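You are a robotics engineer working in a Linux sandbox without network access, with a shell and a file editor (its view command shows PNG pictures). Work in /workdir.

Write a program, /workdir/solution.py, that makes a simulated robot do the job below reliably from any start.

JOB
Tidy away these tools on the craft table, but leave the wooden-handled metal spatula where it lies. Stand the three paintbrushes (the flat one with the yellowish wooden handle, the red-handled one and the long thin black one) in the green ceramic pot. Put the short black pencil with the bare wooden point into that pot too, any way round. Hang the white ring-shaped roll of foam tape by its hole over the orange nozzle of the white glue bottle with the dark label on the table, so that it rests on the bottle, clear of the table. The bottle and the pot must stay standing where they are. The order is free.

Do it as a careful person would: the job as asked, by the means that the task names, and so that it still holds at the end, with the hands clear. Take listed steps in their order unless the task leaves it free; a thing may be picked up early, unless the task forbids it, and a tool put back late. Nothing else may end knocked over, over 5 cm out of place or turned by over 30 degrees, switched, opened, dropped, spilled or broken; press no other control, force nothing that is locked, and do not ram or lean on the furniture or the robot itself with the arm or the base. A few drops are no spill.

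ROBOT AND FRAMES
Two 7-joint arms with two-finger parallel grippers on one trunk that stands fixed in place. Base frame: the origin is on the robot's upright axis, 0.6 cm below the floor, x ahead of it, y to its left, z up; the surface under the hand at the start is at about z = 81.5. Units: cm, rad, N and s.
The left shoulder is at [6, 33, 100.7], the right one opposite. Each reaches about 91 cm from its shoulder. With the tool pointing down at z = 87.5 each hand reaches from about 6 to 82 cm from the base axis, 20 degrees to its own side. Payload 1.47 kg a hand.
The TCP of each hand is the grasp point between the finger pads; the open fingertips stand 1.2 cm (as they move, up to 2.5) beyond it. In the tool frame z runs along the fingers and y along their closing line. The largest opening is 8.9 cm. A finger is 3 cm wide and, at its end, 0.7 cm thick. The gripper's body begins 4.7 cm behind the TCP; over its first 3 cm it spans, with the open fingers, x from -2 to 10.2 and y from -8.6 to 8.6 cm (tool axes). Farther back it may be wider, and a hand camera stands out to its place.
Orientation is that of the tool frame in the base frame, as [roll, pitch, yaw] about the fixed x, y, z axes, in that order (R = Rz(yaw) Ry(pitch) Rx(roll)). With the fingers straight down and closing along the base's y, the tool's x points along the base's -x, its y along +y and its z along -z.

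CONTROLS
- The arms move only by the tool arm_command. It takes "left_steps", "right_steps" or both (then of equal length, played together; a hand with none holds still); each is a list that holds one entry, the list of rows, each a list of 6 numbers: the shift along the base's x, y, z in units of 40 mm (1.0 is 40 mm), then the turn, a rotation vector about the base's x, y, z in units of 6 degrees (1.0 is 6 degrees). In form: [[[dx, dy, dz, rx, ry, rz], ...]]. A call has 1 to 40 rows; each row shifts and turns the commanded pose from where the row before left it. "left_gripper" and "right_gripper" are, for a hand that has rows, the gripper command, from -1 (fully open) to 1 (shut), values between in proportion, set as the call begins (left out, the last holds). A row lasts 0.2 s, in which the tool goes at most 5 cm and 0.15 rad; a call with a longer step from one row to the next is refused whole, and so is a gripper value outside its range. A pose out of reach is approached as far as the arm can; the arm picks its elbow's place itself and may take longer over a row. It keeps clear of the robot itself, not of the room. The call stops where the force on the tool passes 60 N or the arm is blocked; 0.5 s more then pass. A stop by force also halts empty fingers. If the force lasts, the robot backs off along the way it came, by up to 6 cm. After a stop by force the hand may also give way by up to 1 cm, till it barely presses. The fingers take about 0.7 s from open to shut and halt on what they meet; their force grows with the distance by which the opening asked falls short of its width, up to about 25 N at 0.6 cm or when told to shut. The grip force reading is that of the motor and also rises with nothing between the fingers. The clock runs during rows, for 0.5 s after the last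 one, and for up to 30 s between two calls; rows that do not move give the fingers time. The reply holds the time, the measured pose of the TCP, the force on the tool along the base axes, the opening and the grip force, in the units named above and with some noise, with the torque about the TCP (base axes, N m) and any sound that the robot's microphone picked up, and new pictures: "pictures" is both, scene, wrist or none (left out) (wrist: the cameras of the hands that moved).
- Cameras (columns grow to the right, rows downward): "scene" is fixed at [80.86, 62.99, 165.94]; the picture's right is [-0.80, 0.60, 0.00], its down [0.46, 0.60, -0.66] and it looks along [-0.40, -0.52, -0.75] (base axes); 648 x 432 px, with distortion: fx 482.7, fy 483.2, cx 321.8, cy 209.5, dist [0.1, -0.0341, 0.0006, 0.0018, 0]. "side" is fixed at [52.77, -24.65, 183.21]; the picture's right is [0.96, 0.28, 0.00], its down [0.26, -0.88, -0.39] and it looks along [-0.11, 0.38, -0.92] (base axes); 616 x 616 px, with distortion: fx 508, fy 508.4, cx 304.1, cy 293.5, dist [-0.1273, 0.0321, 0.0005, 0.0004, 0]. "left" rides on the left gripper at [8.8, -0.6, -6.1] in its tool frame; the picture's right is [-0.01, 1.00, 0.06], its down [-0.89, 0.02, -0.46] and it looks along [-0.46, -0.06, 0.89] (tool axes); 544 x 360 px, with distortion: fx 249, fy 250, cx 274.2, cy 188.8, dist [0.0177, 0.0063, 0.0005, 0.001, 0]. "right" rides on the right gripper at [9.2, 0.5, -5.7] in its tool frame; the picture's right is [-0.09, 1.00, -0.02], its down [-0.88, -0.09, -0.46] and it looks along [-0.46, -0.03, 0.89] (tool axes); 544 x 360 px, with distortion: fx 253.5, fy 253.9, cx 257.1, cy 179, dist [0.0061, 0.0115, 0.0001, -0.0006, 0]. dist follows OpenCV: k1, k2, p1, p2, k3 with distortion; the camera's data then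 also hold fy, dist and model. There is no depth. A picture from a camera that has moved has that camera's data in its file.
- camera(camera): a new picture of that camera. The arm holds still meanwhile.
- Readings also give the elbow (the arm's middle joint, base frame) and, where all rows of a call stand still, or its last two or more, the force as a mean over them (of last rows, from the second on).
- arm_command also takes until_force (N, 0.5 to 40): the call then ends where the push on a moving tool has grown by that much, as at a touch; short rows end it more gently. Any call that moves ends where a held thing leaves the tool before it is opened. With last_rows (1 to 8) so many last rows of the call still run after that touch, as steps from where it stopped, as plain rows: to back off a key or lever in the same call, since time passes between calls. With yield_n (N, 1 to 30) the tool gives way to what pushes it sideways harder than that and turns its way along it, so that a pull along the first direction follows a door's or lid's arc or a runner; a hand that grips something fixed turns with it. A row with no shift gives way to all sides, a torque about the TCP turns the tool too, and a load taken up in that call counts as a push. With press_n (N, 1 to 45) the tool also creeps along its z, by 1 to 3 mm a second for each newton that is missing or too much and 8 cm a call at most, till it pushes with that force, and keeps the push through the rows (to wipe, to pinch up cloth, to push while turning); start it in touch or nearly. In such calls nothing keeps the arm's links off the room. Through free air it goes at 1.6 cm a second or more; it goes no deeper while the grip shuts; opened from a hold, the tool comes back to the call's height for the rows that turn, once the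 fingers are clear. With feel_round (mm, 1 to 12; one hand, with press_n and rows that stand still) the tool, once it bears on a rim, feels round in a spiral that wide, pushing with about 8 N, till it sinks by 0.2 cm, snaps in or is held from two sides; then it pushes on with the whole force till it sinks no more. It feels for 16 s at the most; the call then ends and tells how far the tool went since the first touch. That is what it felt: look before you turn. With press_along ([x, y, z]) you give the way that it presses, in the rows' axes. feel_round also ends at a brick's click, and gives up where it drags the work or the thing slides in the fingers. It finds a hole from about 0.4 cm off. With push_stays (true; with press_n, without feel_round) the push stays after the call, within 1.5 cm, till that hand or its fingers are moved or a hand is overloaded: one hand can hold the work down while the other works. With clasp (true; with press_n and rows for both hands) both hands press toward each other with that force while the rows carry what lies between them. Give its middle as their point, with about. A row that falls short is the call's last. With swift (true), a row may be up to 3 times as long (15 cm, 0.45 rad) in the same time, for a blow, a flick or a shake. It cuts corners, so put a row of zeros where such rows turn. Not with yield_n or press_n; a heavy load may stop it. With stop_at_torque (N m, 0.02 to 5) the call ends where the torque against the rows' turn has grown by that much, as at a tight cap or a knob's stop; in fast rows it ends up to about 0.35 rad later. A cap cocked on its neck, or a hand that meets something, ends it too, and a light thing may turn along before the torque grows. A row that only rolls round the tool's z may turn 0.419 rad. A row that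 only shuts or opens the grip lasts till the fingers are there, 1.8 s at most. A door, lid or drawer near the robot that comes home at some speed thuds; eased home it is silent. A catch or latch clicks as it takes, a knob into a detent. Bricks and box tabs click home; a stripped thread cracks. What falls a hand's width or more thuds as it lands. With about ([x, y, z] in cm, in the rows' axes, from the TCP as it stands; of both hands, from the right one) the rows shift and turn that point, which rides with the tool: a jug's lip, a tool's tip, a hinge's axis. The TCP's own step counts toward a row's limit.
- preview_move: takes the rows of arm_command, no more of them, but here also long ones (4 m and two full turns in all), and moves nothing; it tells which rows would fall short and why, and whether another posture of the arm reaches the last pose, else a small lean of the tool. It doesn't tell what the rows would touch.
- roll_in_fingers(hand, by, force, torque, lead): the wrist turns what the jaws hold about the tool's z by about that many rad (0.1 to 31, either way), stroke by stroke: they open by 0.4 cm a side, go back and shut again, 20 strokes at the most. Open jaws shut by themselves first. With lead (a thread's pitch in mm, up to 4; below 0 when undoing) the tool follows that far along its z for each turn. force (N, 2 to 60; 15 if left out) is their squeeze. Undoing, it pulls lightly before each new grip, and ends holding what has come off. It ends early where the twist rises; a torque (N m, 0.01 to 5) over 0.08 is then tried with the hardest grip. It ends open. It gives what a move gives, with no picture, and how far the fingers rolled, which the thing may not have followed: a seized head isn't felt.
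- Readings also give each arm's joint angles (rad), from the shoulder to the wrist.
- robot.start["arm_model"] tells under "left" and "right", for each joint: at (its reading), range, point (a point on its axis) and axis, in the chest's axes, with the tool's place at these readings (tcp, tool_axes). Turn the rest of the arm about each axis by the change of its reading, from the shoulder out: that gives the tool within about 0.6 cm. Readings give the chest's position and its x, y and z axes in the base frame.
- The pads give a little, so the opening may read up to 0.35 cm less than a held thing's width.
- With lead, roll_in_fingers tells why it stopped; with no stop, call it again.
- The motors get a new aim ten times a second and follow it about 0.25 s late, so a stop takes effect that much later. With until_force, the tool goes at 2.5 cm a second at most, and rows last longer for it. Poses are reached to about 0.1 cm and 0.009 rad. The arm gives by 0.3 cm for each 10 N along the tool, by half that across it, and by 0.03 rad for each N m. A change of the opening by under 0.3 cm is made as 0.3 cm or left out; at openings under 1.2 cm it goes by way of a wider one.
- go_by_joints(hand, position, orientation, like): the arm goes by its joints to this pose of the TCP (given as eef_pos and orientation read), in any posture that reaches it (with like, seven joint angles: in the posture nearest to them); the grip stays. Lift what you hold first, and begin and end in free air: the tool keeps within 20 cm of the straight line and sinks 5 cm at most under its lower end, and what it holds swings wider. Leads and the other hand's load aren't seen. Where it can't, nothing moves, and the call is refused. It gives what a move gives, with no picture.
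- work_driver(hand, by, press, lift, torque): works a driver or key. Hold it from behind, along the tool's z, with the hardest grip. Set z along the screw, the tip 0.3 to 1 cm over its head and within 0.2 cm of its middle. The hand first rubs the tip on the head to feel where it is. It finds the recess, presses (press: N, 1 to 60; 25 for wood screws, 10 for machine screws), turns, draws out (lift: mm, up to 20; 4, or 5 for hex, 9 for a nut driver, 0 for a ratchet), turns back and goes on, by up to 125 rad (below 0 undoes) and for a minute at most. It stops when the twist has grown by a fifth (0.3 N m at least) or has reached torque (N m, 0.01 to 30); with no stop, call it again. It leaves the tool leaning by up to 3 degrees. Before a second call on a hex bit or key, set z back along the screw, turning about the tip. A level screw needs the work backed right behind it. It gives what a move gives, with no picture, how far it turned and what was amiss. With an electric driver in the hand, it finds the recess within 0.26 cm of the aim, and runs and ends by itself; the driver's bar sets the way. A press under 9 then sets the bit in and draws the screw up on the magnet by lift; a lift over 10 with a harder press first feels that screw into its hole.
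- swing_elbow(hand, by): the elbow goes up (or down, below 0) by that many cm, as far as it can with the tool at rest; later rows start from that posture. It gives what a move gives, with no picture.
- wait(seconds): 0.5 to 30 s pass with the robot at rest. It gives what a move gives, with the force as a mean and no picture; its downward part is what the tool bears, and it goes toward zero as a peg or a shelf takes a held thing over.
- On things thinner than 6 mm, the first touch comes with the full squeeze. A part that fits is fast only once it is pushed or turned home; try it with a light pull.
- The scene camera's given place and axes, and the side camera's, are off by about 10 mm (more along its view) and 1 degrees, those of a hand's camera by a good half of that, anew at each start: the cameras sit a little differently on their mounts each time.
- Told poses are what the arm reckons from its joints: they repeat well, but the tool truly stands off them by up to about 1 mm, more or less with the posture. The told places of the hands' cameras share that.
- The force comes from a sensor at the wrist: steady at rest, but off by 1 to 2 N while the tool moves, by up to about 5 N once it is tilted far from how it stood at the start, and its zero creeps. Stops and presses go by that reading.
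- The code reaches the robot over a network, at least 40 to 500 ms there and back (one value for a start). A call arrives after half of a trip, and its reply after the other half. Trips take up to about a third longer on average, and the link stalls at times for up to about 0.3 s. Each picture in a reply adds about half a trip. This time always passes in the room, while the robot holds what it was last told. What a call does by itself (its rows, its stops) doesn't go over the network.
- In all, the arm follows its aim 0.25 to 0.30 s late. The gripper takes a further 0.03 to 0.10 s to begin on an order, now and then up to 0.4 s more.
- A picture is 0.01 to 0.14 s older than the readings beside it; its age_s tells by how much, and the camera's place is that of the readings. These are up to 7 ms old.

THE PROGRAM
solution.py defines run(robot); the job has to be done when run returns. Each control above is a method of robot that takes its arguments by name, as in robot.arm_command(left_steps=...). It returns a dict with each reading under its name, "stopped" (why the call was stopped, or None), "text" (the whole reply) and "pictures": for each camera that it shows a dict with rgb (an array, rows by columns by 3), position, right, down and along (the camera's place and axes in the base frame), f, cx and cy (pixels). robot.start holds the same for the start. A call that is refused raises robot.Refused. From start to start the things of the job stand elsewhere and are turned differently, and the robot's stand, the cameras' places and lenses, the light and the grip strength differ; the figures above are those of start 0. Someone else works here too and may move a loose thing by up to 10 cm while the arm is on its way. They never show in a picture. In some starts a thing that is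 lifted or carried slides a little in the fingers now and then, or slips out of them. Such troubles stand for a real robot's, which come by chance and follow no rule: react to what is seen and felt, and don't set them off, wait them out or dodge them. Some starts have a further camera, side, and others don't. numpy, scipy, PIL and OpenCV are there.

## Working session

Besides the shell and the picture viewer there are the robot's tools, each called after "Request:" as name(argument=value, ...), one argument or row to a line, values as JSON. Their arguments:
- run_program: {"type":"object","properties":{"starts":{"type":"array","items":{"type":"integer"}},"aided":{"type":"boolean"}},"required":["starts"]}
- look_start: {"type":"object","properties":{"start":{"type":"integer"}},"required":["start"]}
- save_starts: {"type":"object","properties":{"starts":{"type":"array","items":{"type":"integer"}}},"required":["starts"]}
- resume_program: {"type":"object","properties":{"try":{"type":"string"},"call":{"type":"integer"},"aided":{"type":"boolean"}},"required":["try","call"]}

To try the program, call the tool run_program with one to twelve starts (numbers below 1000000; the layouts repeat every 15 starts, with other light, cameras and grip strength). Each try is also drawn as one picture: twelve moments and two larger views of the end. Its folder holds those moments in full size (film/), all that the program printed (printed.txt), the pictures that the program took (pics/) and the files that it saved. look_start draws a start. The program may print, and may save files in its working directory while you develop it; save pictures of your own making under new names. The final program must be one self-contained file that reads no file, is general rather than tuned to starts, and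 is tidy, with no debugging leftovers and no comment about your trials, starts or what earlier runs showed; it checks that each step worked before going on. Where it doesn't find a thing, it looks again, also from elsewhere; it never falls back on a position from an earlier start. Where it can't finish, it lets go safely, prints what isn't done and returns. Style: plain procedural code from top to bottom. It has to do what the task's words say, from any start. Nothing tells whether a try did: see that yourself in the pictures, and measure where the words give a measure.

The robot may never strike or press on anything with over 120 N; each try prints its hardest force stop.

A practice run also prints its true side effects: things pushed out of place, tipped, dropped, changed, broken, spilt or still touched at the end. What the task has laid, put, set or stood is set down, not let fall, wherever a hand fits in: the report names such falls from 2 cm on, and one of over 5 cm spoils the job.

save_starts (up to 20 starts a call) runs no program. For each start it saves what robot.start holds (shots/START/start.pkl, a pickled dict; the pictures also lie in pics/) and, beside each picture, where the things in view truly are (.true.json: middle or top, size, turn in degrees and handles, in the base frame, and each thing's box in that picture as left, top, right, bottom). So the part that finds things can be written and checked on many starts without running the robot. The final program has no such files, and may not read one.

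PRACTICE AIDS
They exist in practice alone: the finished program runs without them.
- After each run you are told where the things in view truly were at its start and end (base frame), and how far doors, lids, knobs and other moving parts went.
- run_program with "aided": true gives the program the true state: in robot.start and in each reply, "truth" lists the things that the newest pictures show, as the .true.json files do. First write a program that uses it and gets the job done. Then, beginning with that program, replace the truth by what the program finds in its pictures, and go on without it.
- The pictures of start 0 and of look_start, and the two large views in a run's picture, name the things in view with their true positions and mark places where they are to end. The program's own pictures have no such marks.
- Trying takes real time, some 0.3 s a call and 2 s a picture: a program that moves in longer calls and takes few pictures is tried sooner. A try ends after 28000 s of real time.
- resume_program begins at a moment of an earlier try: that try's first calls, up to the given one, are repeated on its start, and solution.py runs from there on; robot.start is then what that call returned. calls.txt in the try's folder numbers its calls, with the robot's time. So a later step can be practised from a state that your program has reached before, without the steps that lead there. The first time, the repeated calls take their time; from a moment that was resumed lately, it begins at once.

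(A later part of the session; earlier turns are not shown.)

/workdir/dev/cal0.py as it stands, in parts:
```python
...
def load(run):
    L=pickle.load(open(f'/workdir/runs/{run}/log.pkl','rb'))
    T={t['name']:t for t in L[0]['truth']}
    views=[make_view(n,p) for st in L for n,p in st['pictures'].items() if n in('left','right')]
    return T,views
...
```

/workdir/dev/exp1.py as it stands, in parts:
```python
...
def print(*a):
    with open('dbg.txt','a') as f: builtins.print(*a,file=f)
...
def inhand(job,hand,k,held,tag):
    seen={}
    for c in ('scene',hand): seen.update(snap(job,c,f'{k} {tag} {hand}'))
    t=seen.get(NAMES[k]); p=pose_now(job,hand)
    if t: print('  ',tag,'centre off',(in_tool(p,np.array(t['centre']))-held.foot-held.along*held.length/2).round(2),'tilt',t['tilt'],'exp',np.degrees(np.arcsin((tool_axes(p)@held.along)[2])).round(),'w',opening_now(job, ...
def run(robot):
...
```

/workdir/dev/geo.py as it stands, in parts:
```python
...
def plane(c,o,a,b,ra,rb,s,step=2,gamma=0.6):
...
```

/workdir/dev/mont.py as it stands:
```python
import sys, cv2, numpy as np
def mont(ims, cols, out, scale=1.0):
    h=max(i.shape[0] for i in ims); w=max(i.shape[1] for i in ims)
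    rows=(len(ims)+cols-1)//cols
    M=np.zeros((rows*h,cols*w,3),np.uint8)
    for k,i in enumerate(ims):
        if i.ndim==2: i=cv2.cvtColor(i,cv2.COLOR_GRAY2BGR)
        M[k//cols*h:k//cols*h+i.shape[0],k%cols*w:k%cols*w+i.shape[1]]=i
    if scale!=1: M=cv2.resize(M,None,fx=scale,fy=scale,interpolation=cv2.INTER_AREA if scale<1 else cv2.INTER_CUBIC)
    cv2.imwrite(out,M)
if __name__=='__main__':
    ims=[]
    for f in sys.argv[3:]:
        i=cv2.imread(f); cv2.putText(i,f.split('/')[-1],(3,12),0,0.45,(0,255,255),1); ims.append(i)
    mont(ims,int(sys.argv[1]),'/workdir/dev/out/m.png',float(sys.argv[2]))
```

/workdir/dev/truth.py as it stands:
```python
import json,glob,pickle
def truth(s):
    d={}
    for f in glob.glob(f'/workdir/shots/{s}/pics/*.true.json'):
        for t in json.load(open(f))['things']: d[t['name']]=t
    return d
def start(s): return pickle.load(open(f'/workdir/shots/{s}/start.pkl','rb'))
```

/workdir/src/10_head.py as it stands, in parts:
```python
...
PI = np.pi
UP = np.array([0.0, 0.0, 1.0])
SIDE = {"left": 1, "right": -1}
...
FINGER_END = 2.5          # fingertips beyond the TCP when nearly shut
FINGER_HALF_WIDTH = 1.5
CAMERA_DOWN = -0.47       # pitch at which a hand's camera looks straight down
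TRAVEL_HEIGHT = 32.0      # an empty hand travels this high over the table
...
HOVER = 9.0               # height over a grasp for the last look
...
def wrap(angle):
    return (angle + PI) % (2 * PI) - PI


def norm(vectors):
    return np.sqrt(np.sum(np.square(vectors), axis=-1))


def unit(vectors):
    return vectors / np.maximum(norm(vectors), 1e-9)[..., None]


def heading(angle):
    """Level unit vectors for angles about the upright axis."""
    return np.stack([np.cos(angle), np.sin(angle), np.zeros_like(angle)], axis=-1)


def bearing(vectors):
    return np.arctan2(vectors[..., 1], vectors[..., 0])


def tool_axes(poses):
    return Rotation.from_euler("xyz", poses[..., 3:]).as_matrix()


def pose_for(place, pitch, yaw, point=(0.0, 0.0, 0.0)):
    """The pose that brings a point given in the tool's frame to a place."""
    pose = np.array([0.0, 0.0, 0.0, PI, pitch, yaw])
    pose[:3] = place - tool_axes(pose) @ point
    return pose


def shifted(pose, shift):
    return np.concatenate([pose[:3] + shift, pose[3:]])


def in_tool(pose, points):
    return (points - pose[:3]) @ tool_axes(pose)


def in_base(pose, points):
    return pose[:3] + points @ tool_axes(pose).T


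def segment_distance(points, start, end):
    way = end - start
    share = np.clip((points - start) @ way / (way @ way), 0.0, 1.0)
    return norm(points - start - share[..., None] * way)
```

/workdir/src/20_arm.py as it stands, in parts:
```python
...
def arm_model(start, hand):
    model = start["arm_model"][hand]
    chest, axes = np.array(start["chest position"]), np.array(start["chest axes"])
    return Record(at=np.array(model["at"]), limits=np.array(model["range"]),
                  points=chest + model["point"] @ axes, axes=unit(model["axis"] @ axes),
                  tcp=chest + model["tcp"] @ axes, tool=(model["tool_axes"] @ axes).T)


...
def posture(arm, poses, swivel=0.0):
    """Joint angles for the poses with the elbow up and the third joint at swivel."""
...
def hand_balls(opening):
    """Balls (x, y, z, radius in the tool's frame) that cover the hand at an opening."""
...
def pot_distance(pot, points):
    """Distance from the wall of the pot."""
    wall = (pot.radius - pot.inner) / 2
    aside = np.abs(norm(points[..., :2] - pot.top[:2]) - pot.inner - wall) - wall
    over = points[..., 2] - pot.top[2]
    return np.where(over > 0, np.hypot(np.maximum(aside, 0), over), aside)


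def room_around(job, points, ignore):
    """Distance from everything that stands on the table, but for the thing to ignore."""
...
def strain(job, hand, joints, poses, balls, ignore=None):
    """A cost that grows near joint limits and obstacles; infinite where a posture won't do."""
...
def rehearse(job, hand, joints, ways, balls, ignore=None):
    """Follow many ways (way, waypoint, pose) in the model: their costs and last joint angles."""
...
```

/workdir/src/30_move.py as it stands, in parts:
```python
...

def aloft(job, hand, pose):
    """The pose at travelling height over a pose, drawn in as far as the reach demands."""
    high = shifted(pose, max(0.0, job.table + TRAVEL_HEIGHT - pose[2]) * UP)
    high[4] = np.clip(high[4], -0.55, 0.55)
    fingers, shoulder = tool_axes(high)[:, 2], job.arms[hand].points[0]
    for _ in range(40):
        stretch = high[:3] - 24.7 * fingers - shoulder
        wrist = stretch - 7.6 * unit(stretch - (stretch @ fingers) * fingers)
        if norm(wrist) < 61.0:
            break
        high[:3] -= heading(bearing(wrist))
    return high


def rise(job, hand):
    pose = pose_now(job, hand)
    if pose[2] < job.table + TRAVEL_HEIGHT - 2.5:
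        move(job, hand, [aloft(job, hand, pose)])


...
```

Request:
run_program(
  starts=[4,6,7,8,9,10],
  aided=true,
)

```text
start 4: the program ran to its end; ended at 134 s after 80 calls; force stops 0; side effects: none; picture: runs/008_start4/film.png
truly, at the start (base frame, cm): paste spatula middle [72.7, -0.8, 75.7], turned -152.0 degrees; flat paintbrush middle [59.2, -30.4, 75.4], turned -82.0 degrees; brush pot middle [55.5, -4.8, 79.6], turned -22.0 degrees; soft dusting brush middle [37.4, -19.1, 75.5], turned -22.0 degrees; fine paintbrush middle [70.7, 4.9, 75.3], turned 18.0 degrees; black pencil middle [36.7, 8.8, 75.3], turned -172.0 degrees; foam tape roll middle [37.5, -2.8, 75.4], turned -179.0 degrees; glue bottle middle [46.3, 13.0, 83.0], turned 4.0 degrees; clear wrapper middle [65.6, 6.3, 75.7], its own corners [[64.0, 8.9, 75.6], [62.6, 6.5, 75.1], [67.5, 5.8, 76.0], [68.6, 5.0, 76.3]], 62% lying open; small sorting dish middle [62.7, -16.7, 76.2], turned -82.0 degrees; snow paint jar lid middle [76.3, -20.0, 81.0], turned -135.0 degrees; fox card middle [63.3, 38.4, 75.0], turned -44.0 degrees
truly, at the end (base frame, cm): paste spatula middle [72.7, -0.8, 75.7], turned -152.0 degrees; flat paintbrush middle [57.7, -4.8, 83.5], turned 17.0 degrees; brush pot middle [55.5, -4.8, 79.6], turned -22.0 degrees; soft dusting brush middle [56.8, -3.6, 82.9], turned 12.0 degrees; fine paintbrush middle [70.7, 4.9, 75.3], turned 18.0 degrees; black pencil middle [36.7, 8.8, 75.3], turned -172.0 degrees; foam tape roll middle [37.5, -2.8, 75.4], turned -179.0 degrees; glue bottle middle [46.3, 13.0, 83.0], turned 4.0 degrees; small sorting dish middle [62.7, -16.7, 76.2], turned -82.0 degrees; clear wrapper middle [65.6, 6.3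, 75.7], its own corners [[64.0, 8.9, 75.6], [62.6, 6.5, 75.1], [67.5, 5.8, 76.0], [68.6, 5.0, 76.3]], 62% lying open; snow paint jar lid middle [76.3, -20.0, 81.0], turned -135.0 degrees; snow paint jar middle [76.3, -20.0, 77.9], turned -135.0 degrees

start 6: the program ran to its end; ended at 223 s after 138 calls; force stops 0; side effects: none; picture: runs/008_start6/film.png
truly, at the start (base frame, cm): paste spatula middle [73.2, 10.5, 74.1], turned -146.0 degrees; flat paintbrush middle [62.6, -20.0, 73.8], turned -96.0 degrees; brush pot middle [48.0, -15.4, 77.9], turned 118.0 degrees; soft dusting brush middle [35.6, -16.3, 73.9], turned 60.0 degrees; fine paintbrush middle [70.9, 15.8, 73.7], turned 23.0 degrees; black pencil middle [52.3, 7.0, 73.7], turned 72.0 degrees; foam tape roll middle [40.1, 7.2, 73.8], turned 90.0 degrees; glue bottle middle [48.7, 20.7, 81.2], turned -167.0 degrees; clear wrapper middle [64.9, 17.7, 74.0], its own corners [[61.8, 18.5, 73.4], [62.5, 15.7, 73.8], [67.6, 18.5, 73.4], [67.2, 19.3, 75.1]], 73% lying open
truly, at the end (base frame, cm): paste spatula middle [73.2, 10.5, 74.1], turned -146.0 degrees; flat paintbrush middle [50.2, -15.8, 81.9], turned -29.0 degrees; brush pot middle [48.0, -15.8, 77.9], turned 118.0 degrees; soft dusting brush middle [48.8, -15.8, 81.3], turned -3.0 degrees; fine paintbrush middle [49.5, -17.2, 81.3], turned -15.0 degrees; black pencil middle [48.0, -15.3, 77.2], turned 154.0 degrees; foam tape roll middle [40.1, 7.2, 73.8], turned 90.0 degrees; glue bottle middle [48.7, 20.7, 81.2], turned -167.0 degrees; small sorting dish middle [69.4, -2.3, 74.6], turned -46.0 degrees; sponge middle [71.9, -24.0, 74.9]

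start 7: the program ran to its end; ended at 203 s after 128 calls; force stops 0; side effects: none; picture: runs/008_start7/film.png
truly, at the start (base frame, cm): paste spatula middle [76.1, 9.2, 74.8], turned -147.0 degrees; flat paintbrush middle [64.1, -20.0, 74.5], turned -87.0 degrees; brush pot middle [57.0, -1.9, 78.6], turned -90.0 degrees; soft dusting brush middle [48.4, -11.8, 74.6], turned 82.0 degrees; fine paintbrush middle [73.8, 14.6, 74.4], turned 23.0 degrees; black pencil middle [41.4, -13.4, 74.4], turned 62.0 degrees; foam tape roll middle [48.1, 7.8, 74.5], turned 164.0 degrees; glue bottle middle [49.5, 15.4, 82.1], turned 19.0 degrees
truly, at the end (base frame, cm): paste spatula middle [76.1, 9.2, 74.8], turned -147.0 degrees; flat paintbrush middle [59.1, -1.0, 82.6], turned -2.0 degrees; brush pot middle [57.0, -1.9, 78.6], turned -90.0 degrees; soft dusting brush middle [58.2, -1.9, 81.9], turned 0.0 degrees; fine paintbrush middle [58.9, -2.5, 82.1], turned 5.0 degrees; black pencil middle [57.3, -1.2, 78.0], turned 151.0 degrees; foam tape roll middle [48.1, 7.8, 74.5], turned 164.0 degrees; glue bottle middle [49.5, 15.4, 82.1], turned 19.0 degrees; small sorting dish middle [68.7, -6.8, 75.3], turned -74.0 degrees; clear wrapper middle [67.7, 16.5, 74.6], its own corners [[64.5, 16.9, 74.1], [65.2, 14.6, 74.1], [70.9, 16.8, 74.1], [70.4, 18.2, 74.1]], 73% lying open; snow paint jar lid middle [81.2, -9.3, 79.5], turned -130.0 degrees; snow paint jar middle [81.2, -9.3, 76.7], turned -130.0 degrees

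start 8: the program ran to its end; ended at 142 s after 104 calls; force stops 0; side effects: none; picture: runs/008_start8/film.png
truly, at the start (base frame, cm): paste spatula middle [77.7, 8.6, 82.5], turned -146.0 degrees; flat paintbrush middle [65.1, -23.9, 82.3], turned -79.0 degrees; brush pot middle [53.9, -0.8, 86.8], turned 55.0 degrees; soft dusting brush middle [37.3, -27.2, 82.4], turned 54.0 degrees; fine paintbrush middle [75.0, 14.5, 82.1], turned 24.0 degrees; black pencil middle [48.4, -19.8, 82.2], turned -36.0 degrees; foam tape roll middle [40.3, 4.5, 82.3], turned 74.0 degrees; glue bottle middle [59.6, 23.0, 90.6], turned -143.0 degrees
truly, at the end (base frame, cm): paste spatula middle [77.7, 8.6, 82.5], turned -146.0 degrees; flat paintbrush middle [56.8, -0.4, 91.0], turned -8.0 degrees; brush pot middle [54.4, -0.6, 86.8], turned 55.0 degrees; soft dusting brush middle [56.0, -1.5, 90.2], turned -10.0 degrees; fine paintbrush middle [75.0, 14.5, 82.1], turned 24.0 degrees; black pencil middle [54.6, 0.4, 86.2], turned 163.0 degrees; foam tape roll middle [40.3, 4.5, 82.3], turned 74.0 degrees; glue bottle middle [59.6, 23.0, 90.6], turned -143.0 degrees; small sorting dish middle [72.8, -5.0, 83.1], turned -72.0 degrees; clear wrapper middle [68.4, 16.5, 82.4], its own corners [[64.8, 16.8, 81.8], [65.7, 14.3, 81.8], [71.8, 16.9, 81.8], [71.3, 18.4, 81.9]], 72% lying open; snow paint jar lid middle [83.8, -11.5, 88.3], turned -129.0 degrees

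start 9: the program ran to its end; ended at 150 s after 105 calls; force stops 0; side effects: none; picture: runs/008_start9/film.png
truly, at the start (base frame, cm): paste spatula middle [76.6, 2.9, 81.1], turned -152.0 degrees; flat paintbrush middle [61.6, -23.5, 80.7], turned -101.0 degrees; brush pot middle [58.9, 6.9, 85.2], turned 152.0 degrees; soft dusting brush middle [31.0, -33.5, 80.8], turned 54.0 degrees; fine paintbrush middle [74.5, 8.9, 80.6], turned 17.0 degrees; black pencil middle [36.6, 0.0, 80.6], turned 156.0 degrees; foam tape roll middle [42.0, 13.4, 80.7], turned -74.0 degrees; glue bottle middle [53.3, 15.3, 88.6], turned -31.0 degrees
truly, at the end (base frame, cm): paste spatula middle [76.6, 2.9, 81.1], turned -152.0 degrees; flat paintbrush middle [61.1, 7.5, 89.4], turned 34.0 degrees; brush pot middle [58.9, 6.9, 85.2], turned 152.0 degrees; soft dusting brush middle [59.9, 8.4, 88.5], turned 36.0 degrees; fine paintbrush middle [74.5, 8.9, 80.6], turned 17.0 degrees; black pencil middle [59.5, 6.5, 84.5], turned -116.0 degrees; foam tape roll middle [42.0, 13.4, 80.7], turned -74.0 degrees; glue bottle middle [53.3, 15.3, 88.6], turned -31.0 degrees; clear wrapper middle [68.4, 11.0, 80.8], its own corners [[64.9, 11.8, 80.3], [65.8, 9.0, 80.5], [71.5, 11.4, 80.5], [71.4, 12.7, 80.3]], 77% lying open; small sorting dish middle [71.7, -10.9, 81.5], turned -50.0 degrees; snow paint jar lid middle [80.2, -17.4, 86.7], turned -136.0 degrees

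start 10: the program ran to its end; ended at 240 s after 127 calls; force stops 0; side effects: none; picture: runs/008_start10/film.png
truly, at the start (base frame, cm): paste spatula middle [76.0, 9.5, 73.7], turned -146.0 degrees; flat paintbrush middle [46.9, -21.3, 73.5], turned -156.0 degrees; brush pot middle [54.8, -1.6, 77.5], turned 25.0 degrees; soft dusting brush middle [64.6, -18.9, 73.5], turned 117.0 degrees; fine paintbrush middle [73.5, 14.9, 73.3], turned 24.0 degrees; black pencil middle [40.3, -10.5, 73.4], turned 35.0 degrees; foam tape roll middle [41.1, 1.7, 73.4], turned -82.0 degrees; glue bottle middle [58.5, 18.4, 81.2], turned 178.0 degrees; clear wrapper middle [67.5, 16.6, 73.5], its own corners [[64.3, 16.9, 73.0], [65.1, 14.6, 73.0], [70.6, 17.0, 73.0], [70.2, 18.4, 73.1]], 73% lying open
truly, at the end (base frame, cm): paste spatula middle [76.0, 9.5, 73.7], turned -146.0 degrees; flat paintbrush middle [57.1, -1.8, 81.4], turned 16.0 degrees; brush pot middle [54.9, -1.7, 77.5], turned 26.0 degrees; soft dusting brush middle [55.7, -1.7, 80.9], turned -19.0 degrees; fine paintbrush middle [56.9, -2.7, 81.1], turned 14.0 degrees; black pencil middle [55.5, -1.2, 76.9], turned -40.0 degrees; foam tape roll middle [41.1, 1.7, 73.4], turned -82.0 degrees; glue bottle middle [58.5, 18.4, 81.2], turned 178.0 degrees; small sorting dish middle [72.1, -2.0, 74.3], turned -45.0 degrees; clear wrapper middle [67.5, 16.6, 73.5], its own corners [[64.3, 16.9, 73.0], [65.1, 14.6, 73.0], [70.6, 17.0, 73.0], [70.2, 18.4, 73.1]], 73% lying open; snow paint jar lid middle [81.4, -8.7, 78.8], turned -129.0 degrees; snow paint jar middle [81.4, -8.7, 75.8], turned -129.0 degrees
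```

```bash
cd /workdir; for s in 4 6 7 8 9 10; do echo == $s; grep -v "touch True\|shut\|lifted\|in None\| in centre" runs/008_start$s/dbg.txt | sed 's/ z \[.*//; s/centre off//; s/ short.*toward/ tw/' | tr -s ' ' | tr '\n' '|' | sed 's/| want/\n/g'; echo; done
```

```text
== 4
 want (1, 0.0)|pencil no plan
 (-1, 0.5)|fine no plan
 (1, 0.0)|flat right (1, 0.0) cost 0.7 tw -0.0 T 61.6| over [0.06 0.06 0.05] tilt 70 exp 70.0 w 0.87| end [ 2. 0.3 -0.7] 6.0 58 [ 0.5 16.5]
 (1, 0.26)|red right (1, 0.26) cost 0.4 tw -0.0 T 97.7| over [-0.01 -0.05 0.07] tilt 70 exp 70.0 w 1.08| end [ 1.3 1.2 -1.3] 12.0 62 [ 0.3 15.4]|
== 6
 want (1, 0.0)|pencil right (1, 0.0) cost 2.8 tw -40.0 T 58.7| over [-0.1 0.02 -0.06] tilt 66 exp 64.0 w 0.64| end [-0.1 0.1 -5.2] 145.0 49 [0.3 7.2]
 (1, 0.26)|fine left (1, 0.0) cost 20.4 tw -0.0 T 93.6| over [-0.29 -0.05 0.16] tilt 71 exp 70.0 w 0.6| end [ 1.9 -0.1 -1.2] 0.0 58 [ 0.5 15.2]
 (-1, 0.0)|flat right (-1, 0.0) cost 1.3 tw -40.0 T 130.7| MOVED LATE [ 63.54075617 -11.04930294 73.8 ] [60.34075617 -4.84930294 73.9 ]
 (1, 0.0)|flat right (1, 0.0) cost 2.9 tw -40.0 T 146.0| over [-0.12 -0.03 0.27] tilt 73 exp 70.0 w 0.84| end [ 1.1 -0.4 -0.4] -31.0 63 [ 0.4 16.7]
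 (-1, 0.0)|red left (-1, 0.0) cost 0.7 tw 0.0 T 183.5| over [ 0.06 -0.04 0.17] tilt 70 exp 70.0 w 1.04| end [ 0.8 -0.4 -1.1] -3.0 64 [ 0.5 15.4]|
== 7
 want (-1, 0.5)|pencil left (-1, 0.5) cost 5.5 tw 0.0 T 55.2| over [-0.02 0.08 -0.07] tilt 64 exp 64.0 w 0.68| end [-0.1 0. -5.2] 179.0 50 [0.3 7.4]
 (1, 0.0)|fine left (1, 0.0) cost 4.0 tw -0.0 T 94.6| over [ 0.07 -0.03 0.02] tilt 70 exp 70.0 w 0.59| end [ 1.9 0. -1.2] 5.0 57 [ 0.5 15.3]
 (1, 0.0)|flat right (1, 0.0) cost 0.7 tw -0.0 T 129.5| over [0. 0.02 0.09] tilt 70 exp 70.0 w 0.88| end [ 2. 0.6 -0.7] 8.0 61 [ 0.3 16.5]
 (1, 0.0)|red left (1, 0.0) cost 1.3 tw -0.0 T 166.5| over [ 0.06 -0.04 0.09] tilt 70 exp 70.0 w 1.03| end [ 1.2 0. -1.3] 0.0 63 [ 0.3 15.4]|
== 8
 want (-1, 0.0)|pencil right (-1, 0.0) cost 2.4 tw 0.0 T 49.2| over [ 0.22 -0.02 0.05] tilt 64 exp 64.0 w 0.72| end [-0.1 0.1 -5.7] -178.0 49 [0.4 8. ]
 (1, 0.0)|fine no plan
 (-1, 0.5)|flat right (-1, 0.5) cost 0.7 tw -0.0 T 82.3| over [0.06 0.07 0.19] tilt 70 exp 70.0 w 0.96| end [ 2.7 0.1 -0.8] 2.0 58 [ 0.5 17.8]
 (-1, 0.5)|red left (-1, 0.5) cost 0.6 tw 0.0 T 109.8| over [-0.07 0.02 0.18] tilt 70 exp 70.0 w 1.16| end [ 2.1 -0.7 -1.5] -10.0 62 [ 0.3 16.5]|
== 9
 want (1, 0.0)|pencil left (1, 0.0) cost 2.1 tw 40.0 T 53.1| posture off [-0.14 0.01 0.16 -0.01 -0.01 0. 0.01]| over [ 0.02 -0.04 0.13] tilt 65 exp 65.0 w 0.72| end [-0.2 0. -5.6] -133.0 51 [0.3 7.9]
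 (1, 0.0)|fine no plan
 (-1, 0.0)|flat right (-1, 0.0) cost 1.3 tw 20.0 T 82.0| over [ 0.05 -0.01 -0.02] tilt 70 exp 70.0 w 0.94| end [ 1.9 1.1 -0.7] 26.0 63 [ 0.3 17.6]
 (1, 0.0)|red left (1, 0.0) cost 2.9 tw 20.0 T 114.8| over [-0.01 0.01 0. ] tilt 70 exp 69.0 w 1.12| end [ 1. 1.5 -1.5] 36.0 62 [ 0.3 16.2]|
== 10
 want (1, 0.26)|pencil left (1, 0.26) cost 6.1 tw 0.0 T 66.9| over [-0.01 0.06 0.21] tilt 64 exp 64.0 w 0.63| end [ 1.8 0.3 -4.2] -155.0 80 [0.5 9.1]
 (-1, 0.5)|fine left (1, 0.0) cost 42.9 tw -0.0 T 107.3| over [ 0.05 0.02 -0.01] tilt 70 exp 70.0 w 0.59| end [ 1.8 0. -1.2] 0.0 57 [ 0.5 15.1]
 (1, 0.26)|flat left (1, 0.26) cost 1.1 tw -0.0 T 148.1| over [-0. -0.06 0.17] tilt 70 exp 70.0 w 0.82| end [ 1.7 0.4 -0.5] 7.0 61 [ 0.4 16.5]
 (1, 0.26)|red right (1, 0.26) cost 1.6 tw -20.0 T 190.9| over [ 0.01 -0.05 0.08] tilt 70 exp 70.0 w 1.06| end [ 0.9 -0.1 -1.1] -19.0 64 [ 0.5 15.4]|
```

```bash
cd /workdir/dev
cat > geo3.py <<'E'
from geo import *
L=pickle.load(open('/workdir/runs/003_start0/log.pkl','rb'))
ims=[]
c=L[7]['pictures']['left']
o=np.array([49.9,43,81.5])
ims.append(plane(c,o,np.array([0,1.,0]),np.array([0,0,-1.]),(-5,5),(-18,1),26,1,1))
import truth
for s in (4,13,10):
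    st=truth.start(s); t=truth.truth(s)['glue bottle']; c=st['pictures']['side' if s==4 else 'right']; a=np.radians(t['yaw'])
    print(t)
    ims.append(plane(c,np.array(t['centre'][:2]+[t['foot_top_z'][0]]),np.array([np.cos(a),np.sin(a),0]),np.array([0,0,-1.]),(-5,5),(-18,1),26,1,1))
top=np.hstack(ims)
L=pickle.load(open('/workdir/runs/008_start6/log.pkl','rb'))
ims=[]
for l in L:
    if l['tag'].split()[0] in('pencil','fine') and l['tag'].split()[1] in('hover','down','lifted','over') and 'scene' not in l['pictures']:
        ims.append(list(l['pictures'].values())[0]['rgb'][...,::-1])
mont([ims[i] for i in (0,4,1,5,2,6,3,7)],2,'out/m.png',1040/1088)
cv2.imwrite('out/m.png',np.vstack([top,cv2.imread('out/m.png')]))
E
python3 geo3.py
```

```text
{'name': 'glue bottle', 'centre': [46.3, 13.0, 83.0], 'size': [6.1, 3.9, 16.1], 'yaw': 4.0, 'tilt': 0, 'foot_top_z': [75.0, 91.1], 'box': [288, 82, 319, 151]}
{'name': 'glue bottle', 'centre': [54.7, 34.9, 82.1], 'size': [6.1, 3.9, 16.3], 'yaw': 180.0, 'tilt': 0, 'foot_top_z': [73.9, 90.2], 'box': [369, 159, 430, 235]}
{'name': 'glue bottle', 'centre': [58.5, 18.4, 81.2], 'size': [6.1, 3.9, 16.3], 'yaw': 178.0, 'tilt': 0, 'foot_top_z': [73.0, 89.3], 'box': [233, 185, 261, 278]}
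```

View /workdir/dev/out/m.png

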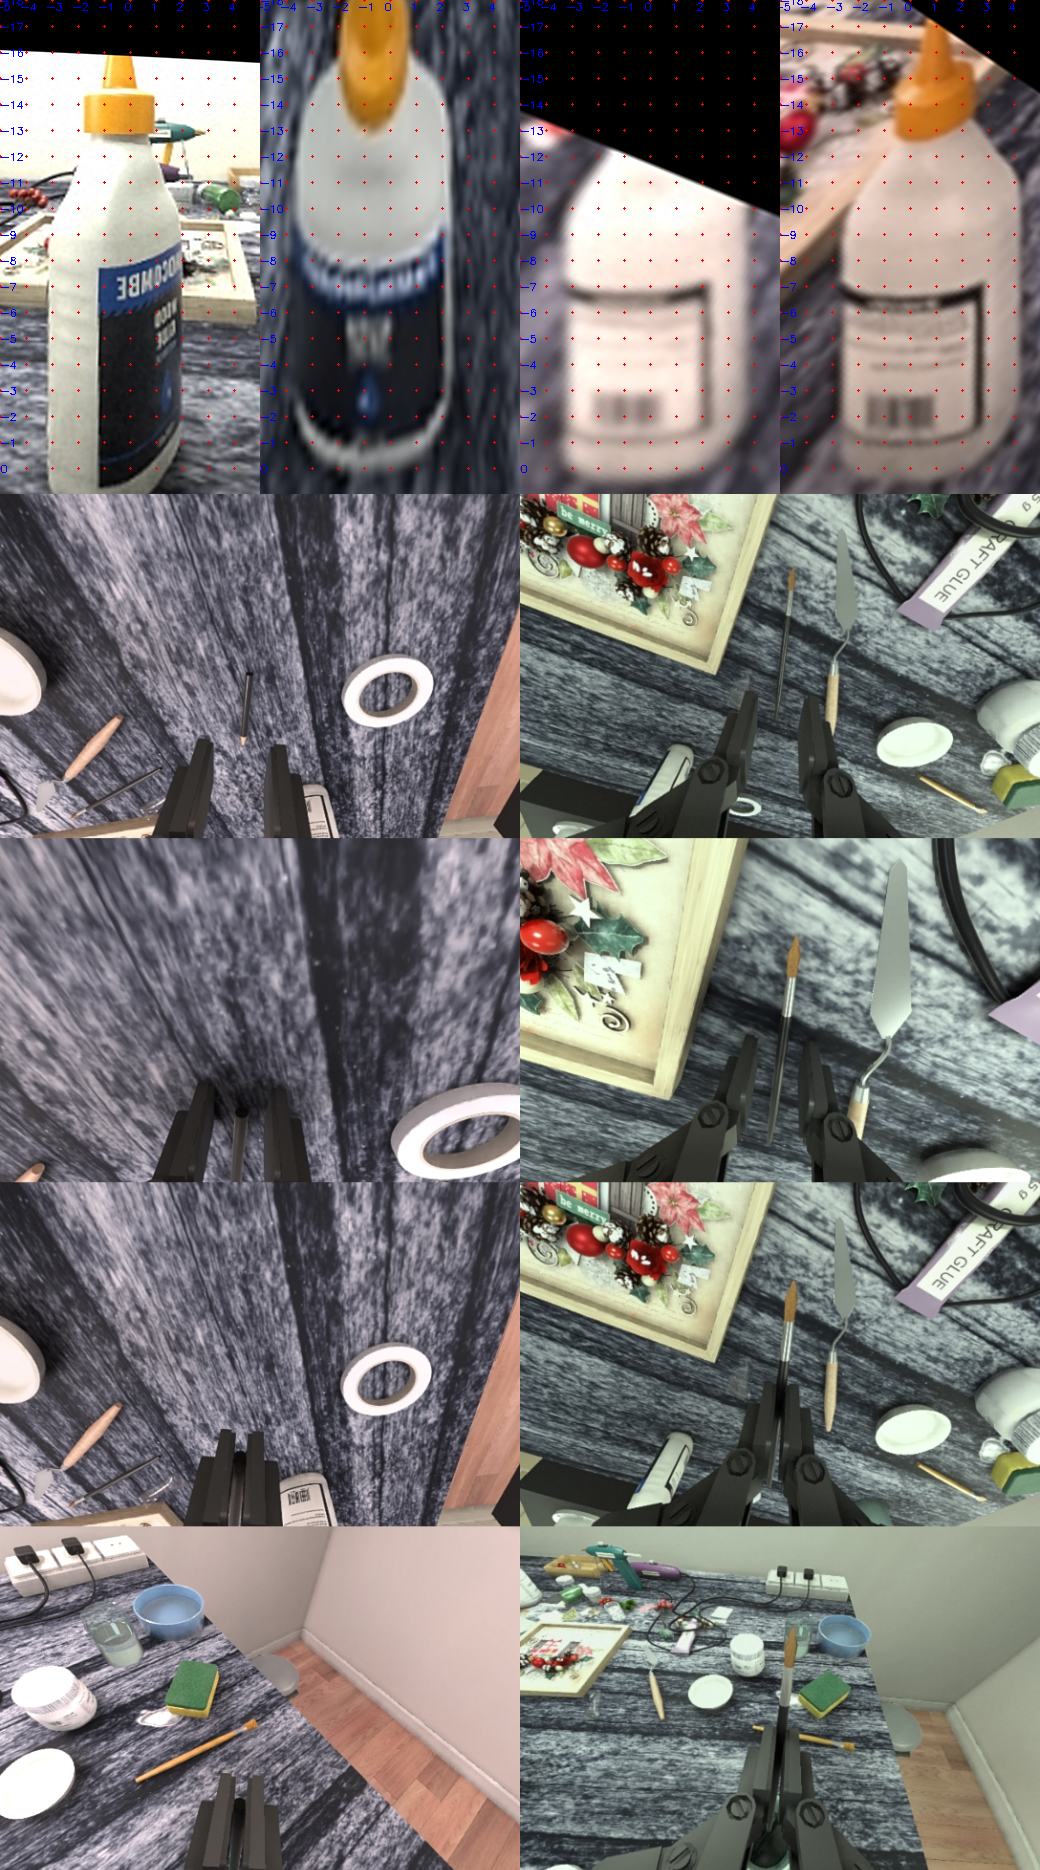

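```bash
cd /workdir/src; python3 - <<'E'
p='30_move.py'; s=open(p).read()
a=s.index('def aloft'); b=s.index('def rise')
s=s[:a]+'''def drawn_in(arm, pose):
    """The pose, brought toward the shoulder as far as the arm's reach demands."""
    fingers = tool_axes(pose)[:, 2]
    for _ in range(40):
        stretch = pose[:3] - 24.7 * fingers - arm.points[0]
        wrist = stretch - 7.6 * unit(stretch - (stretch @ fingers) * fingers)
        if norm(wrist) < 61.0:
            break
        pose = shifted(pose, -max(0.5, norm(wrist) - 61.0) * heading(bearing(wrist)))
    return pose


def aloft(job, hand, pose):
    """A pose at travelling height over the given one."""
    high = shifted(pose, max(0.0, job.table + TRAVEL_HEIGHT - pose[2]) * UP)
    high[4] = np.clip(high[4], -0.6, 0.6)
    return drawn_in(job.arms[hand], high)


'''+s[b:]
open(p,'w').write(s)
E
cat > 60_plan.py <<'E'
# ---------------------------------------------------------------- planning
#
# A thing has a kind, a point and an axis. For a brush or the pencil the point is the end
# that goes down into the pot; for the ring it is the middle of its lower face.

def as_held(pose, thing):
    return Record(**{**vars(thing), "point": in_tool(pose, thing.point),
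                     "axis": thing.axis @ tool_axes(pose)})


def as_placed(pose, held):
    return Record(**{**vars(held), "point": in_base(pose, held.point),
                     "axis": tool_axes(pose) @ held.axis})


def outline(thing):
    """Points along a rod or round the wall of the ring."""
    if thing.kind != "ring":
        return thing.point + np.linspace(0.4, thing.length - 0.4, 13)[:, None] * thing.axis
    tip = Rotation.align_vectors([thing.axis], [UP])[0]
    wall = heading(np.arange(14) * PI / 7) * (thing.radius + thing.inner) / 2
    return thing.point + tip.apply(wall + 0.4 * UP)


def loose_opening(thing):
    return thing.width + (1.5 if thing.kind == "ring" else 1.1)


def grasp_pose(job, spot, pitch, yaw):
    """Fingertips on the table, with the low part of the pads at the spot."""
    pose = pose_for(spot, pitch, yaw, [np.clip(-3.5 * pitch, -1.15, 1.15), 0.0, FINGER_END - 0.3])
    pose[2] = job.table + FINGER_END * np.cos(pitch) + (FINGER_HALF_WIDTH - 0.1) * abs(np.sin(pitch))
    return pose


def ring_grasps(job, ring):
    """Grasps (cost, pose) on the wall of the ring, leaning so as to leave room for the nozzle."""
    wall = (ring.radius + ring.inner) / 2
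    return [(0.0, grasp_pose(job, ring.point + wall * heading(yaw + side * PI / 2), CAMERA_DOWN, yaw))
            for yaw in np.arange(12) * PI / 6 for side in (-1, 1)]


def rod_grasps(job, rod, places):
    """Grasps (cost, pose) across a rod, at the given distances from its lower end."""
    return [(abs(pitch) * 2 + (side < 0) * 0.5,
             grasp_pose(job, rod.point + place * rod.axis, pitch, bearing(side * rod.axis)))
            for place in places for side in (1, -1) for pitch in (0.0, 0.25, -0.25, -0.5)]


def approaches(job, grasps, opening):
    """The ways in which a hand can come down to the grasps, the easiest first."""
    found = []
    balls = hand_balls(opening)
    swivels = np.array([0.0, -0.5, 0.5])
    for hand in SIDE:
        ways = np.array([[pose, shifted(pose, 3 * UP), hover, aloft(job, hand, hover)]
                         for _, pose in grasps for hover in [shifted(pose, HOVER * UP)]])
        ways = np.repeat(ways, len(swivels), axis=0)
        swivel = np.tile(swivels, len(grasps))
        joints = posture(job.arms[hand], ways[:, 0], swivel)
        low, at_hover = rehearse(job, hand, joints, ways[:, :3], balls)
        low = np.maximum(low, strain(job, hand, joints, ways[:, 0], balls))
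        high, at_top = rehearse(job, hand, at_hover, ways[:, 2:], balls)
        costs = (np.maximum(low, high) + np.abs(swivel)).reshape(len(grasps), -1)
        for number, (cost, _) in enumerate(grasps):
            row = number * len(swivels) + costs[number].argmin()
            found.append(Record(cost=cost + costs[number].min(), hand=hand, grasp=ways[row, 0],
                                hover=ways[row, 2], top=ways[row, 3],
                                hover_joints=at_hover[row], top_joints=at_top[row]))
    return sorted((one for one in found if np.isfinite(one.cost)), key=lambda one: one.cost)


def pot_endings(job, rod):
    """Endings (cost, over, down, away) that stand a held rod in the pot, leaning off the hand."""
    pot, is_pencil = job.pot, rod.kind == "pencil"
    side = np.sign(rod.axis[0])
    tilt = 0.45 if is_pencil else 0.33
    pitch = wrap(side * tilt - PI / 2 - np.arctan2(rod.axis[2], rod.axis[0]))
    balls = hand_balls(loose_opening(rod))
    waiting = [outline(thing) for thing in job.lying.values() if thing.kind != rod.kind]
    endings = []
    for toward, lane in itertools.product(np.radians(np.arange(-120, 121, 20)),
                                          [0.0] if is_pencil else [-0.38, 0.38]):
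        yaw = toward if side > 0 else toward + PI
        aside = lane * pot.inner * heading(toward + PI / 2)
        back = np.sqrt((pot.inner - 1.0) ** 2 - aside @ aside) * heading(toward)
        foot = np.append(pot.top[:2], job.table + 0.8) + aside - back
        down = pose_for(foot, pitch, yaw, rod.point)
        lifts = np.arange(0.0, 8.0, 0.2)
        gaps = pot_distance(pot, in_base(down, balls[:, :3]) + lifts[:, None, None] * UP) - balls[:, 3]
        short = max(lifts[gaps.min(axis=1) < 0.3], default=-0.2) + 0.2
        down = shifted(down, short * UP)
        shaft = outline(as_placed(down, rod))
        head = pot.top + 7.0 * heading(toward)
        cost = 0.5 * abs(toward) + 2 * short + 10 * max(short - 1.0, 0)
        cost += sum(3 * max(1.5 - segment_distance(shaft, *ends).min(), 0) for ends in job.standing)
        if not is_pencil:
            cost += sum(0.4 * max(11 - norm((points[7] - head)[:2]), 0) for points in waiting)
        if short < 3.5:
            endings.append((cost, pose_for(pot.top + aside / 2 + 2.5 * UP, pitch, yaw, rod.point),
                            down, shifted(down, UP - 6 * tool_axes(down)[:, 2])))
    return endings


def bottle_endings(job, ring):
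    """Endings that thread the held ring over the nozzle, down to the bottle's shoulders."""
    top = job.bottle.top
    tall = top[2] - job.table
    pitch = wrap(-PI / 2 - np.arctan2(ring.axis[2], ring.axis[0]))
    free_middle = ring.point + [0.0, 0.45 * np.sign(ring.point[1]), 0.0]
    endings = []
    for yaw in np.arange(12) * PI / 6:
        down = pose_for(top - 0.32 * tall * UP, pitch, yaw, free_middle)
        endings.append((0.0, pose_for(top + 2.0 * UP, pitch, yaw, free_middle),
                        down, shifted(down, -9 * tool_axes(down)[:, 2])))
    return endings


def carry(job, hand, joints, start, held, endings, target):
    """The easiest way from a start to one of the endings: its cost and its waypoints."""
    arm = job.arms[hand]
    ways, costs = [], []
    for lift in (0.0, 7.0, 14.0, 22.0):
        raised = drawn_in(arm, shifted(start, lift * UP)) if lift else start
        for cost, *last in endings:
            turn = wrap(last[0][5] - start[5])
            above = max(min(raised[2] + 4, job.table + 36) - last[0][2], 0.0) if lift else 0.0
            last = np.array([shifted(last[0], above * UP)] + last)
            for turned in (turn, turn - np.copysign(2 * PI, turn)):
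                if abs(turned) < 5.5:
                    last[:, 5] = start[5] + turned
                    ways.append(np.vstack([start, raised, last]))
                    costs.append(cost + 0.08 * lift + 0.3 * abs(turned))
    if not ways:
        return np.inf, None
    ways, balls = np.array(ways), hand_balls(loose_opening(held))
    load = np.vstack([balls, np.insert(outline(held), 3, 0.7, axis=1)])
    free, joints = rehearse(job, hand, joints, ways[:, :4], load)
    costs = np.array(costs) + free
    fine = np.isfinite(costs)
    if fine.any():
        leaving = [[*way[3:], aloft(job, hand, way[5])] for way in ways[fine]]
        costs[fine] += rehearse(job, hand, joints[fine], leaving, balls, ignore=target)[0]
    return costs.min(), ways[costs.argmin()]


def endings_for(job, held, target):
    return {"pot": pot_endings, "bottle": bottle_endings, "table": table_endings}[target](job, held)


def best_plan(job, thing, grasps, target):
    """The easiest grasp together with a way to the target, or None."""
    best = None
    for plan in approaches(job, grasps, loose_opening(thing))[:14]:
        if best and plan.cost > best.total - 1.5:
            break
        held = as_held(plan.grasp, thing)
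        cost, plan.way = carry(job, plan.hand, plan.hover_joints, plan.hover, held,
                               endings_for(job, held, target), target)
        plan.target, plan.total = target, plan.cost + cost
        if plan.total < (best.total if best else np.inf):
            best = plan
    return best


def table_endings(job, rod):
    """Endings that lay a held rod on a roomy part of the table, to be taken anew."""
    side = np.sign(rod.axis[0])
    pitch = -np.arctan2(side * rod.axis[2], side * rod.axis[0])
    x, y, toward = np.mgrid[40:65:2.0, -34:35:2.0, -PI / 2:PI / 2 + 0.1:PI / 4].reshape(3, -1)
    middles = np.stack([x, y, np.full_like(x, job.table + rod.width / 2)], axis=1)
    points = middles[:, None] + np.linspace(-0.5, 0.5, 9)[:, None] * rod.length * heading(toward)[:, None]
    margin = np.minimum(bare_margin(job, points), room_around(job, points, None)).min(axis=1)
    for other in job.lying.values():
        if other.kind != rod.kind:
            margin = np.minimum(margin, norm(points[:, :, None] - outline(other)).min(axis=(1, 2)))
    headroom = room_around(job, middles + 10 * UP, None)
    costs = np.maximum(6 - margin, 0) + 0.7 * np.maximum(14 - headroom, 0)
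    costs += 0.03 * norm(middles - job.pot.top) + 0.3 * np.abs(toward) + 100 * (margin < 2.5)
    endings = []
    while len(endings) < 12 and costs.min() < 100:
        best = costs.argmin()
        down = pose_for(points[best, 0], pitch, toward[best] + (side < 0) * PI, rod.point)
        endings.append((costs[best], shifted(down, HOVER * UP), down, shifted(down, HOVER * UP)))
        costs[(norm(middles - middles[best]) < 7) & (np.abs(toward - toward[best]) < 1)] = 100
    return endings


def plan_for(job, thing):
    """A plan that puts the thing away, or else one that lays it where it is easier to take."""
    if thing.kind == "ring":
        return best_plan(job, thing, ring_grasps(job, thing), "bottle")
    deep = job.pot.top[2] - job.table
    if thing.kind == "pencil":
        high, anywhere = [thing.length - 0.6], np.array([0.3, 0.55, 0.85]) * thing.length
    else:
        high, anywhere = [deep + 0.3, deep + 1.5], np.array([0.12, 0.25, 0.45, 0.68]) * thing.length
    direct = best_plan(job, thing, rod_grasps(job, thing, high), "pot")
    if direct and (direct.total < 11.0 or thing.kind in job.laid_anew):
        return direct
    grasps = [(cost + 2 * abs(place / thing.length - 0.55), pose)
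              for place in anywhere for cost, pose in rod_grasps(job, thing, [place])]
    detour = best_plan(job, thing, grasps, "table")
    return detour if detour and (not direct or detour.total + 4 < direct.total) else direct


E
cat > ../dev/stub.py <<'E'
# ---- truth stubs
import pickle, time, builtins
NAMES={'flat':'flat paintbrush','red':'soft dusting brush','fine':'fine paintbrush','pencil':'black pencil','ring':'foam tape roll'}
TR={}
def upd(r):
    for t in r.get('truth',[]): TR[t['name']]=t
def true_thing(k):
    t=TR[NAMES[k]]; u=heading(np.radians(t['yaw'])); L=t['size'][0]
    if k=='ring': return Record(kind=k,point=np.array(t['centre'][:2]+[t['foot_top_z'][0]]),axis=UP,radius=L/2,inner=L/2*0.655,width=L/2*0.345)
    if k=='pencil': u=-u
    return Record(kind=k,point=np.array(t['centre'])-u*L/2,axis=u,length=L,width=t['size'][2])
def true_job(st):
    job=Record(reading=st,arms={h:arm_model(st,h) for h in SIDE},table=TR['brush pot']['foot_top_z'][0],standing=[],least_room=0.5,laid_anew=set(),
        clutter=Record(corner=np.zeros(3),step=1,distance=np.full((1,1,1),99.)),lying={k:true_thing(k) for k in NAMES})
    true_targets(job); return job
def true_targets(job):
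    t=TR['brush pot']; job.pot=Record(top=np.array(t['centre'][:2]+[t['foot_top_z'][1]]),radius=t['size'][0]/2,inner=t['size'][0]/2*0.87)
    t=TR['glue bottle']; job.bottle=Record(top=np.array(t['centre'][:2]+[t['foot_top_z'][1]]))
def bare_margin(job,points):
    t=TR['paste spatula']; u=heading(np.radians(t['yaw']+180-27))
    d=(np.array(t['centre'])-points)@u
    return np.minimum(d-14,44-d)
E
cat > ../dev/t2.py <<'E'
import sys
from truth import *
exec(''.join(open('/workdir/'+f).read() for f in ('src/10_head.py','src/20_arm.py','src/30_move.py','src/60_plan.py','dev/stub.py')))
for s in range(15):
    st=start(s); TR.update(truth(s)); job=true_job(st); out=[]; t0=time.time()
    for k in ('ring','pencil','fine','flat','red'):
        for _ in range(2):
            p=plan_for(job,job.lying[k])
            if not p: out.append(f'{k}:NONE'); break
            th=as_placed(p.way[4],as_held(p.grasp,job.lying[k]))
            out.append(f'{k}:{p.hand[0]}{p.target[0]} {p.grasp[4]:.1f} {p.cost:.1f}/{p.total:.1f}')
            if p.target=='table': job.lying[k]=th; job.laid_anew.add(k); continue
            del job.lying[k]
            if k not in('ring','pencil'):
                h=heading(bearing(th.axis)); f=np.append(job.pot.top[:2],job.table+.5)-2.8*h
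                job.standing.append((f,f+th.length*unit(job.pot.top+2.8*h-f)))
            break
    print(s,' | '.join(out),round(time.time()-t0))
E
cd ../dev; python3 t2.py
```

```text
0 ring:lb -0.5 0.0/0.8 | pencil:lp 0.2 0.5/1.5 | fine:lp 0.0 0.0/2.2 | flat:lp 0.2 0.5/7.0 | red:rt 0.0 0.6/1.8 | red:rp 0.2 0.5/6.6 9
1 ring:lb -0.5 0.0/1.1 | pencil:rp 0.2 0.5/1.7 | fine:rt -0.5 1.4/2.6 | fine:lp 0.0 0.0/1.2 | flat:rp 0.2 0.5/5.0 | red:rp 0.2 0.5/8.4 9
2 ring:lb -0.5 0.0/0.6 | pencil:lp 0.2 0.5/1.6 | fine:lp -0.2 0.5/3.3 | flat:rp -0.5 1.5/7.0 | red:rp -0.2 1.0/10.0 6
3 ring:lb -0.5 0.0/1.1 | pencil:lp 0.2 0.6/2.3 | fine:rt -0.2 1.1/2.6 | fine:rp 0.0 0.0/1.6 | flat:rp 0.2 0.5/4.9 | red:rp 0.2 0.5/8.3 10
4 ring:lb -0.5 0.0/0.7 | pencil:rt 0.0 1.0/2.0 | pencil:lp -0.2 1.0/1.6 | fine:lp -0.2 0.5/2.8 | flat:rp 0.2 0.5/5.1 | red:lp 0.2 0.5/7.4 9
5 ring:lb -0.5 0.0/1.1 | pencil:rp 0.2 0.5/1.5 | fine:lt -0.5 1.2/2.9 | fine:lp 0.0 0.0/1.8 | flat:rp 0.2 0.5/6.1 | red:rp 0.2 0.8/9.3 8
6 ring:lb -0.5 0.0/0.6 | pencil:lp -0.2 1.0/2.4 | fine:lp 0.0 0.0/1.2 | flat:rp 0.2 0.5/5.6 | red:lp -0.2 0.5/9.8 8
7 ring:rb -0.5 0.1/1.6 | pencil:lp 0.2 0.5/1.7 | fine:lp -0.2 0.5/2.9 | flat:rp 0.2 0.5/5.2 | red:lt 0.0 0.6/1.7 | red:lp 0.2 0.5/8.6 11
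8 ring:lb -0.5 0.0/1.1 | pencil:rp 0.2 0.5/1.9 | fine:lp -0.2 0.5/3.0 | flat:rp 0.2 0.5/5.9 | red:lp 0.2 0.5/8.4 8
9 ring:lb -0.5 0.0/1.2 | pencil:lp 0.2 0.5/1.7 | fine:lp -0.2 0.5/2.9 | flat:rp 0.2 0.5/5.9 | red:lp 0.2 0.5/6.3 7
10 ring:lb -0.5 0.0/0.6 | pencil:lp 0.2 0.5/1.8 | fine:lp -0.2 0.5/2.9 | flat:lp 0.2 0.5/5.7 | red:rt 0.0 0.4/1.7 | red:rp 0.2 0.5/8.0 10
11 ring:lb -0.5 0.0/1.1 | pencil:rp 0.2 2.4/3.8 | fine:lt -0.2 0.7/2.3 | fine:lp 0.0 0.0/1.2 | flat:rp 0.2 0.5/5.1 | red:rp 0.2 0.5/9.5 9
12 ring:lb -0.5 0.0/0.6 | pencil:lp 0.2 0.5/2.2 | fine:lp -0.2 0.5/2.9 | flat:rp 0.2 0.5/6.0 | red:rt 0.0 0.3/1.0 | red:rp 0.2 0.5/9.3 13
13 ring:lb -0.5 0.0/0.7 | pencil:lt 0.2 1.0/2.4 | pencil:lp 0.2 0.5/1.5 | fine:lp -0.2 0.5/2.8 | flat:rp 0.2 0.5/5.5 | red:rp 0.2 0.5/8.9 10
14 ring:lb -0.5 0.0/0.6 | pencil:rp 0.2 0.5/2.1 | fine:lp 0.0 0.0/0.7 | flat:rp 0.2 0.5/5.6 | red:lp -0.2 1.0/7.9 9
```

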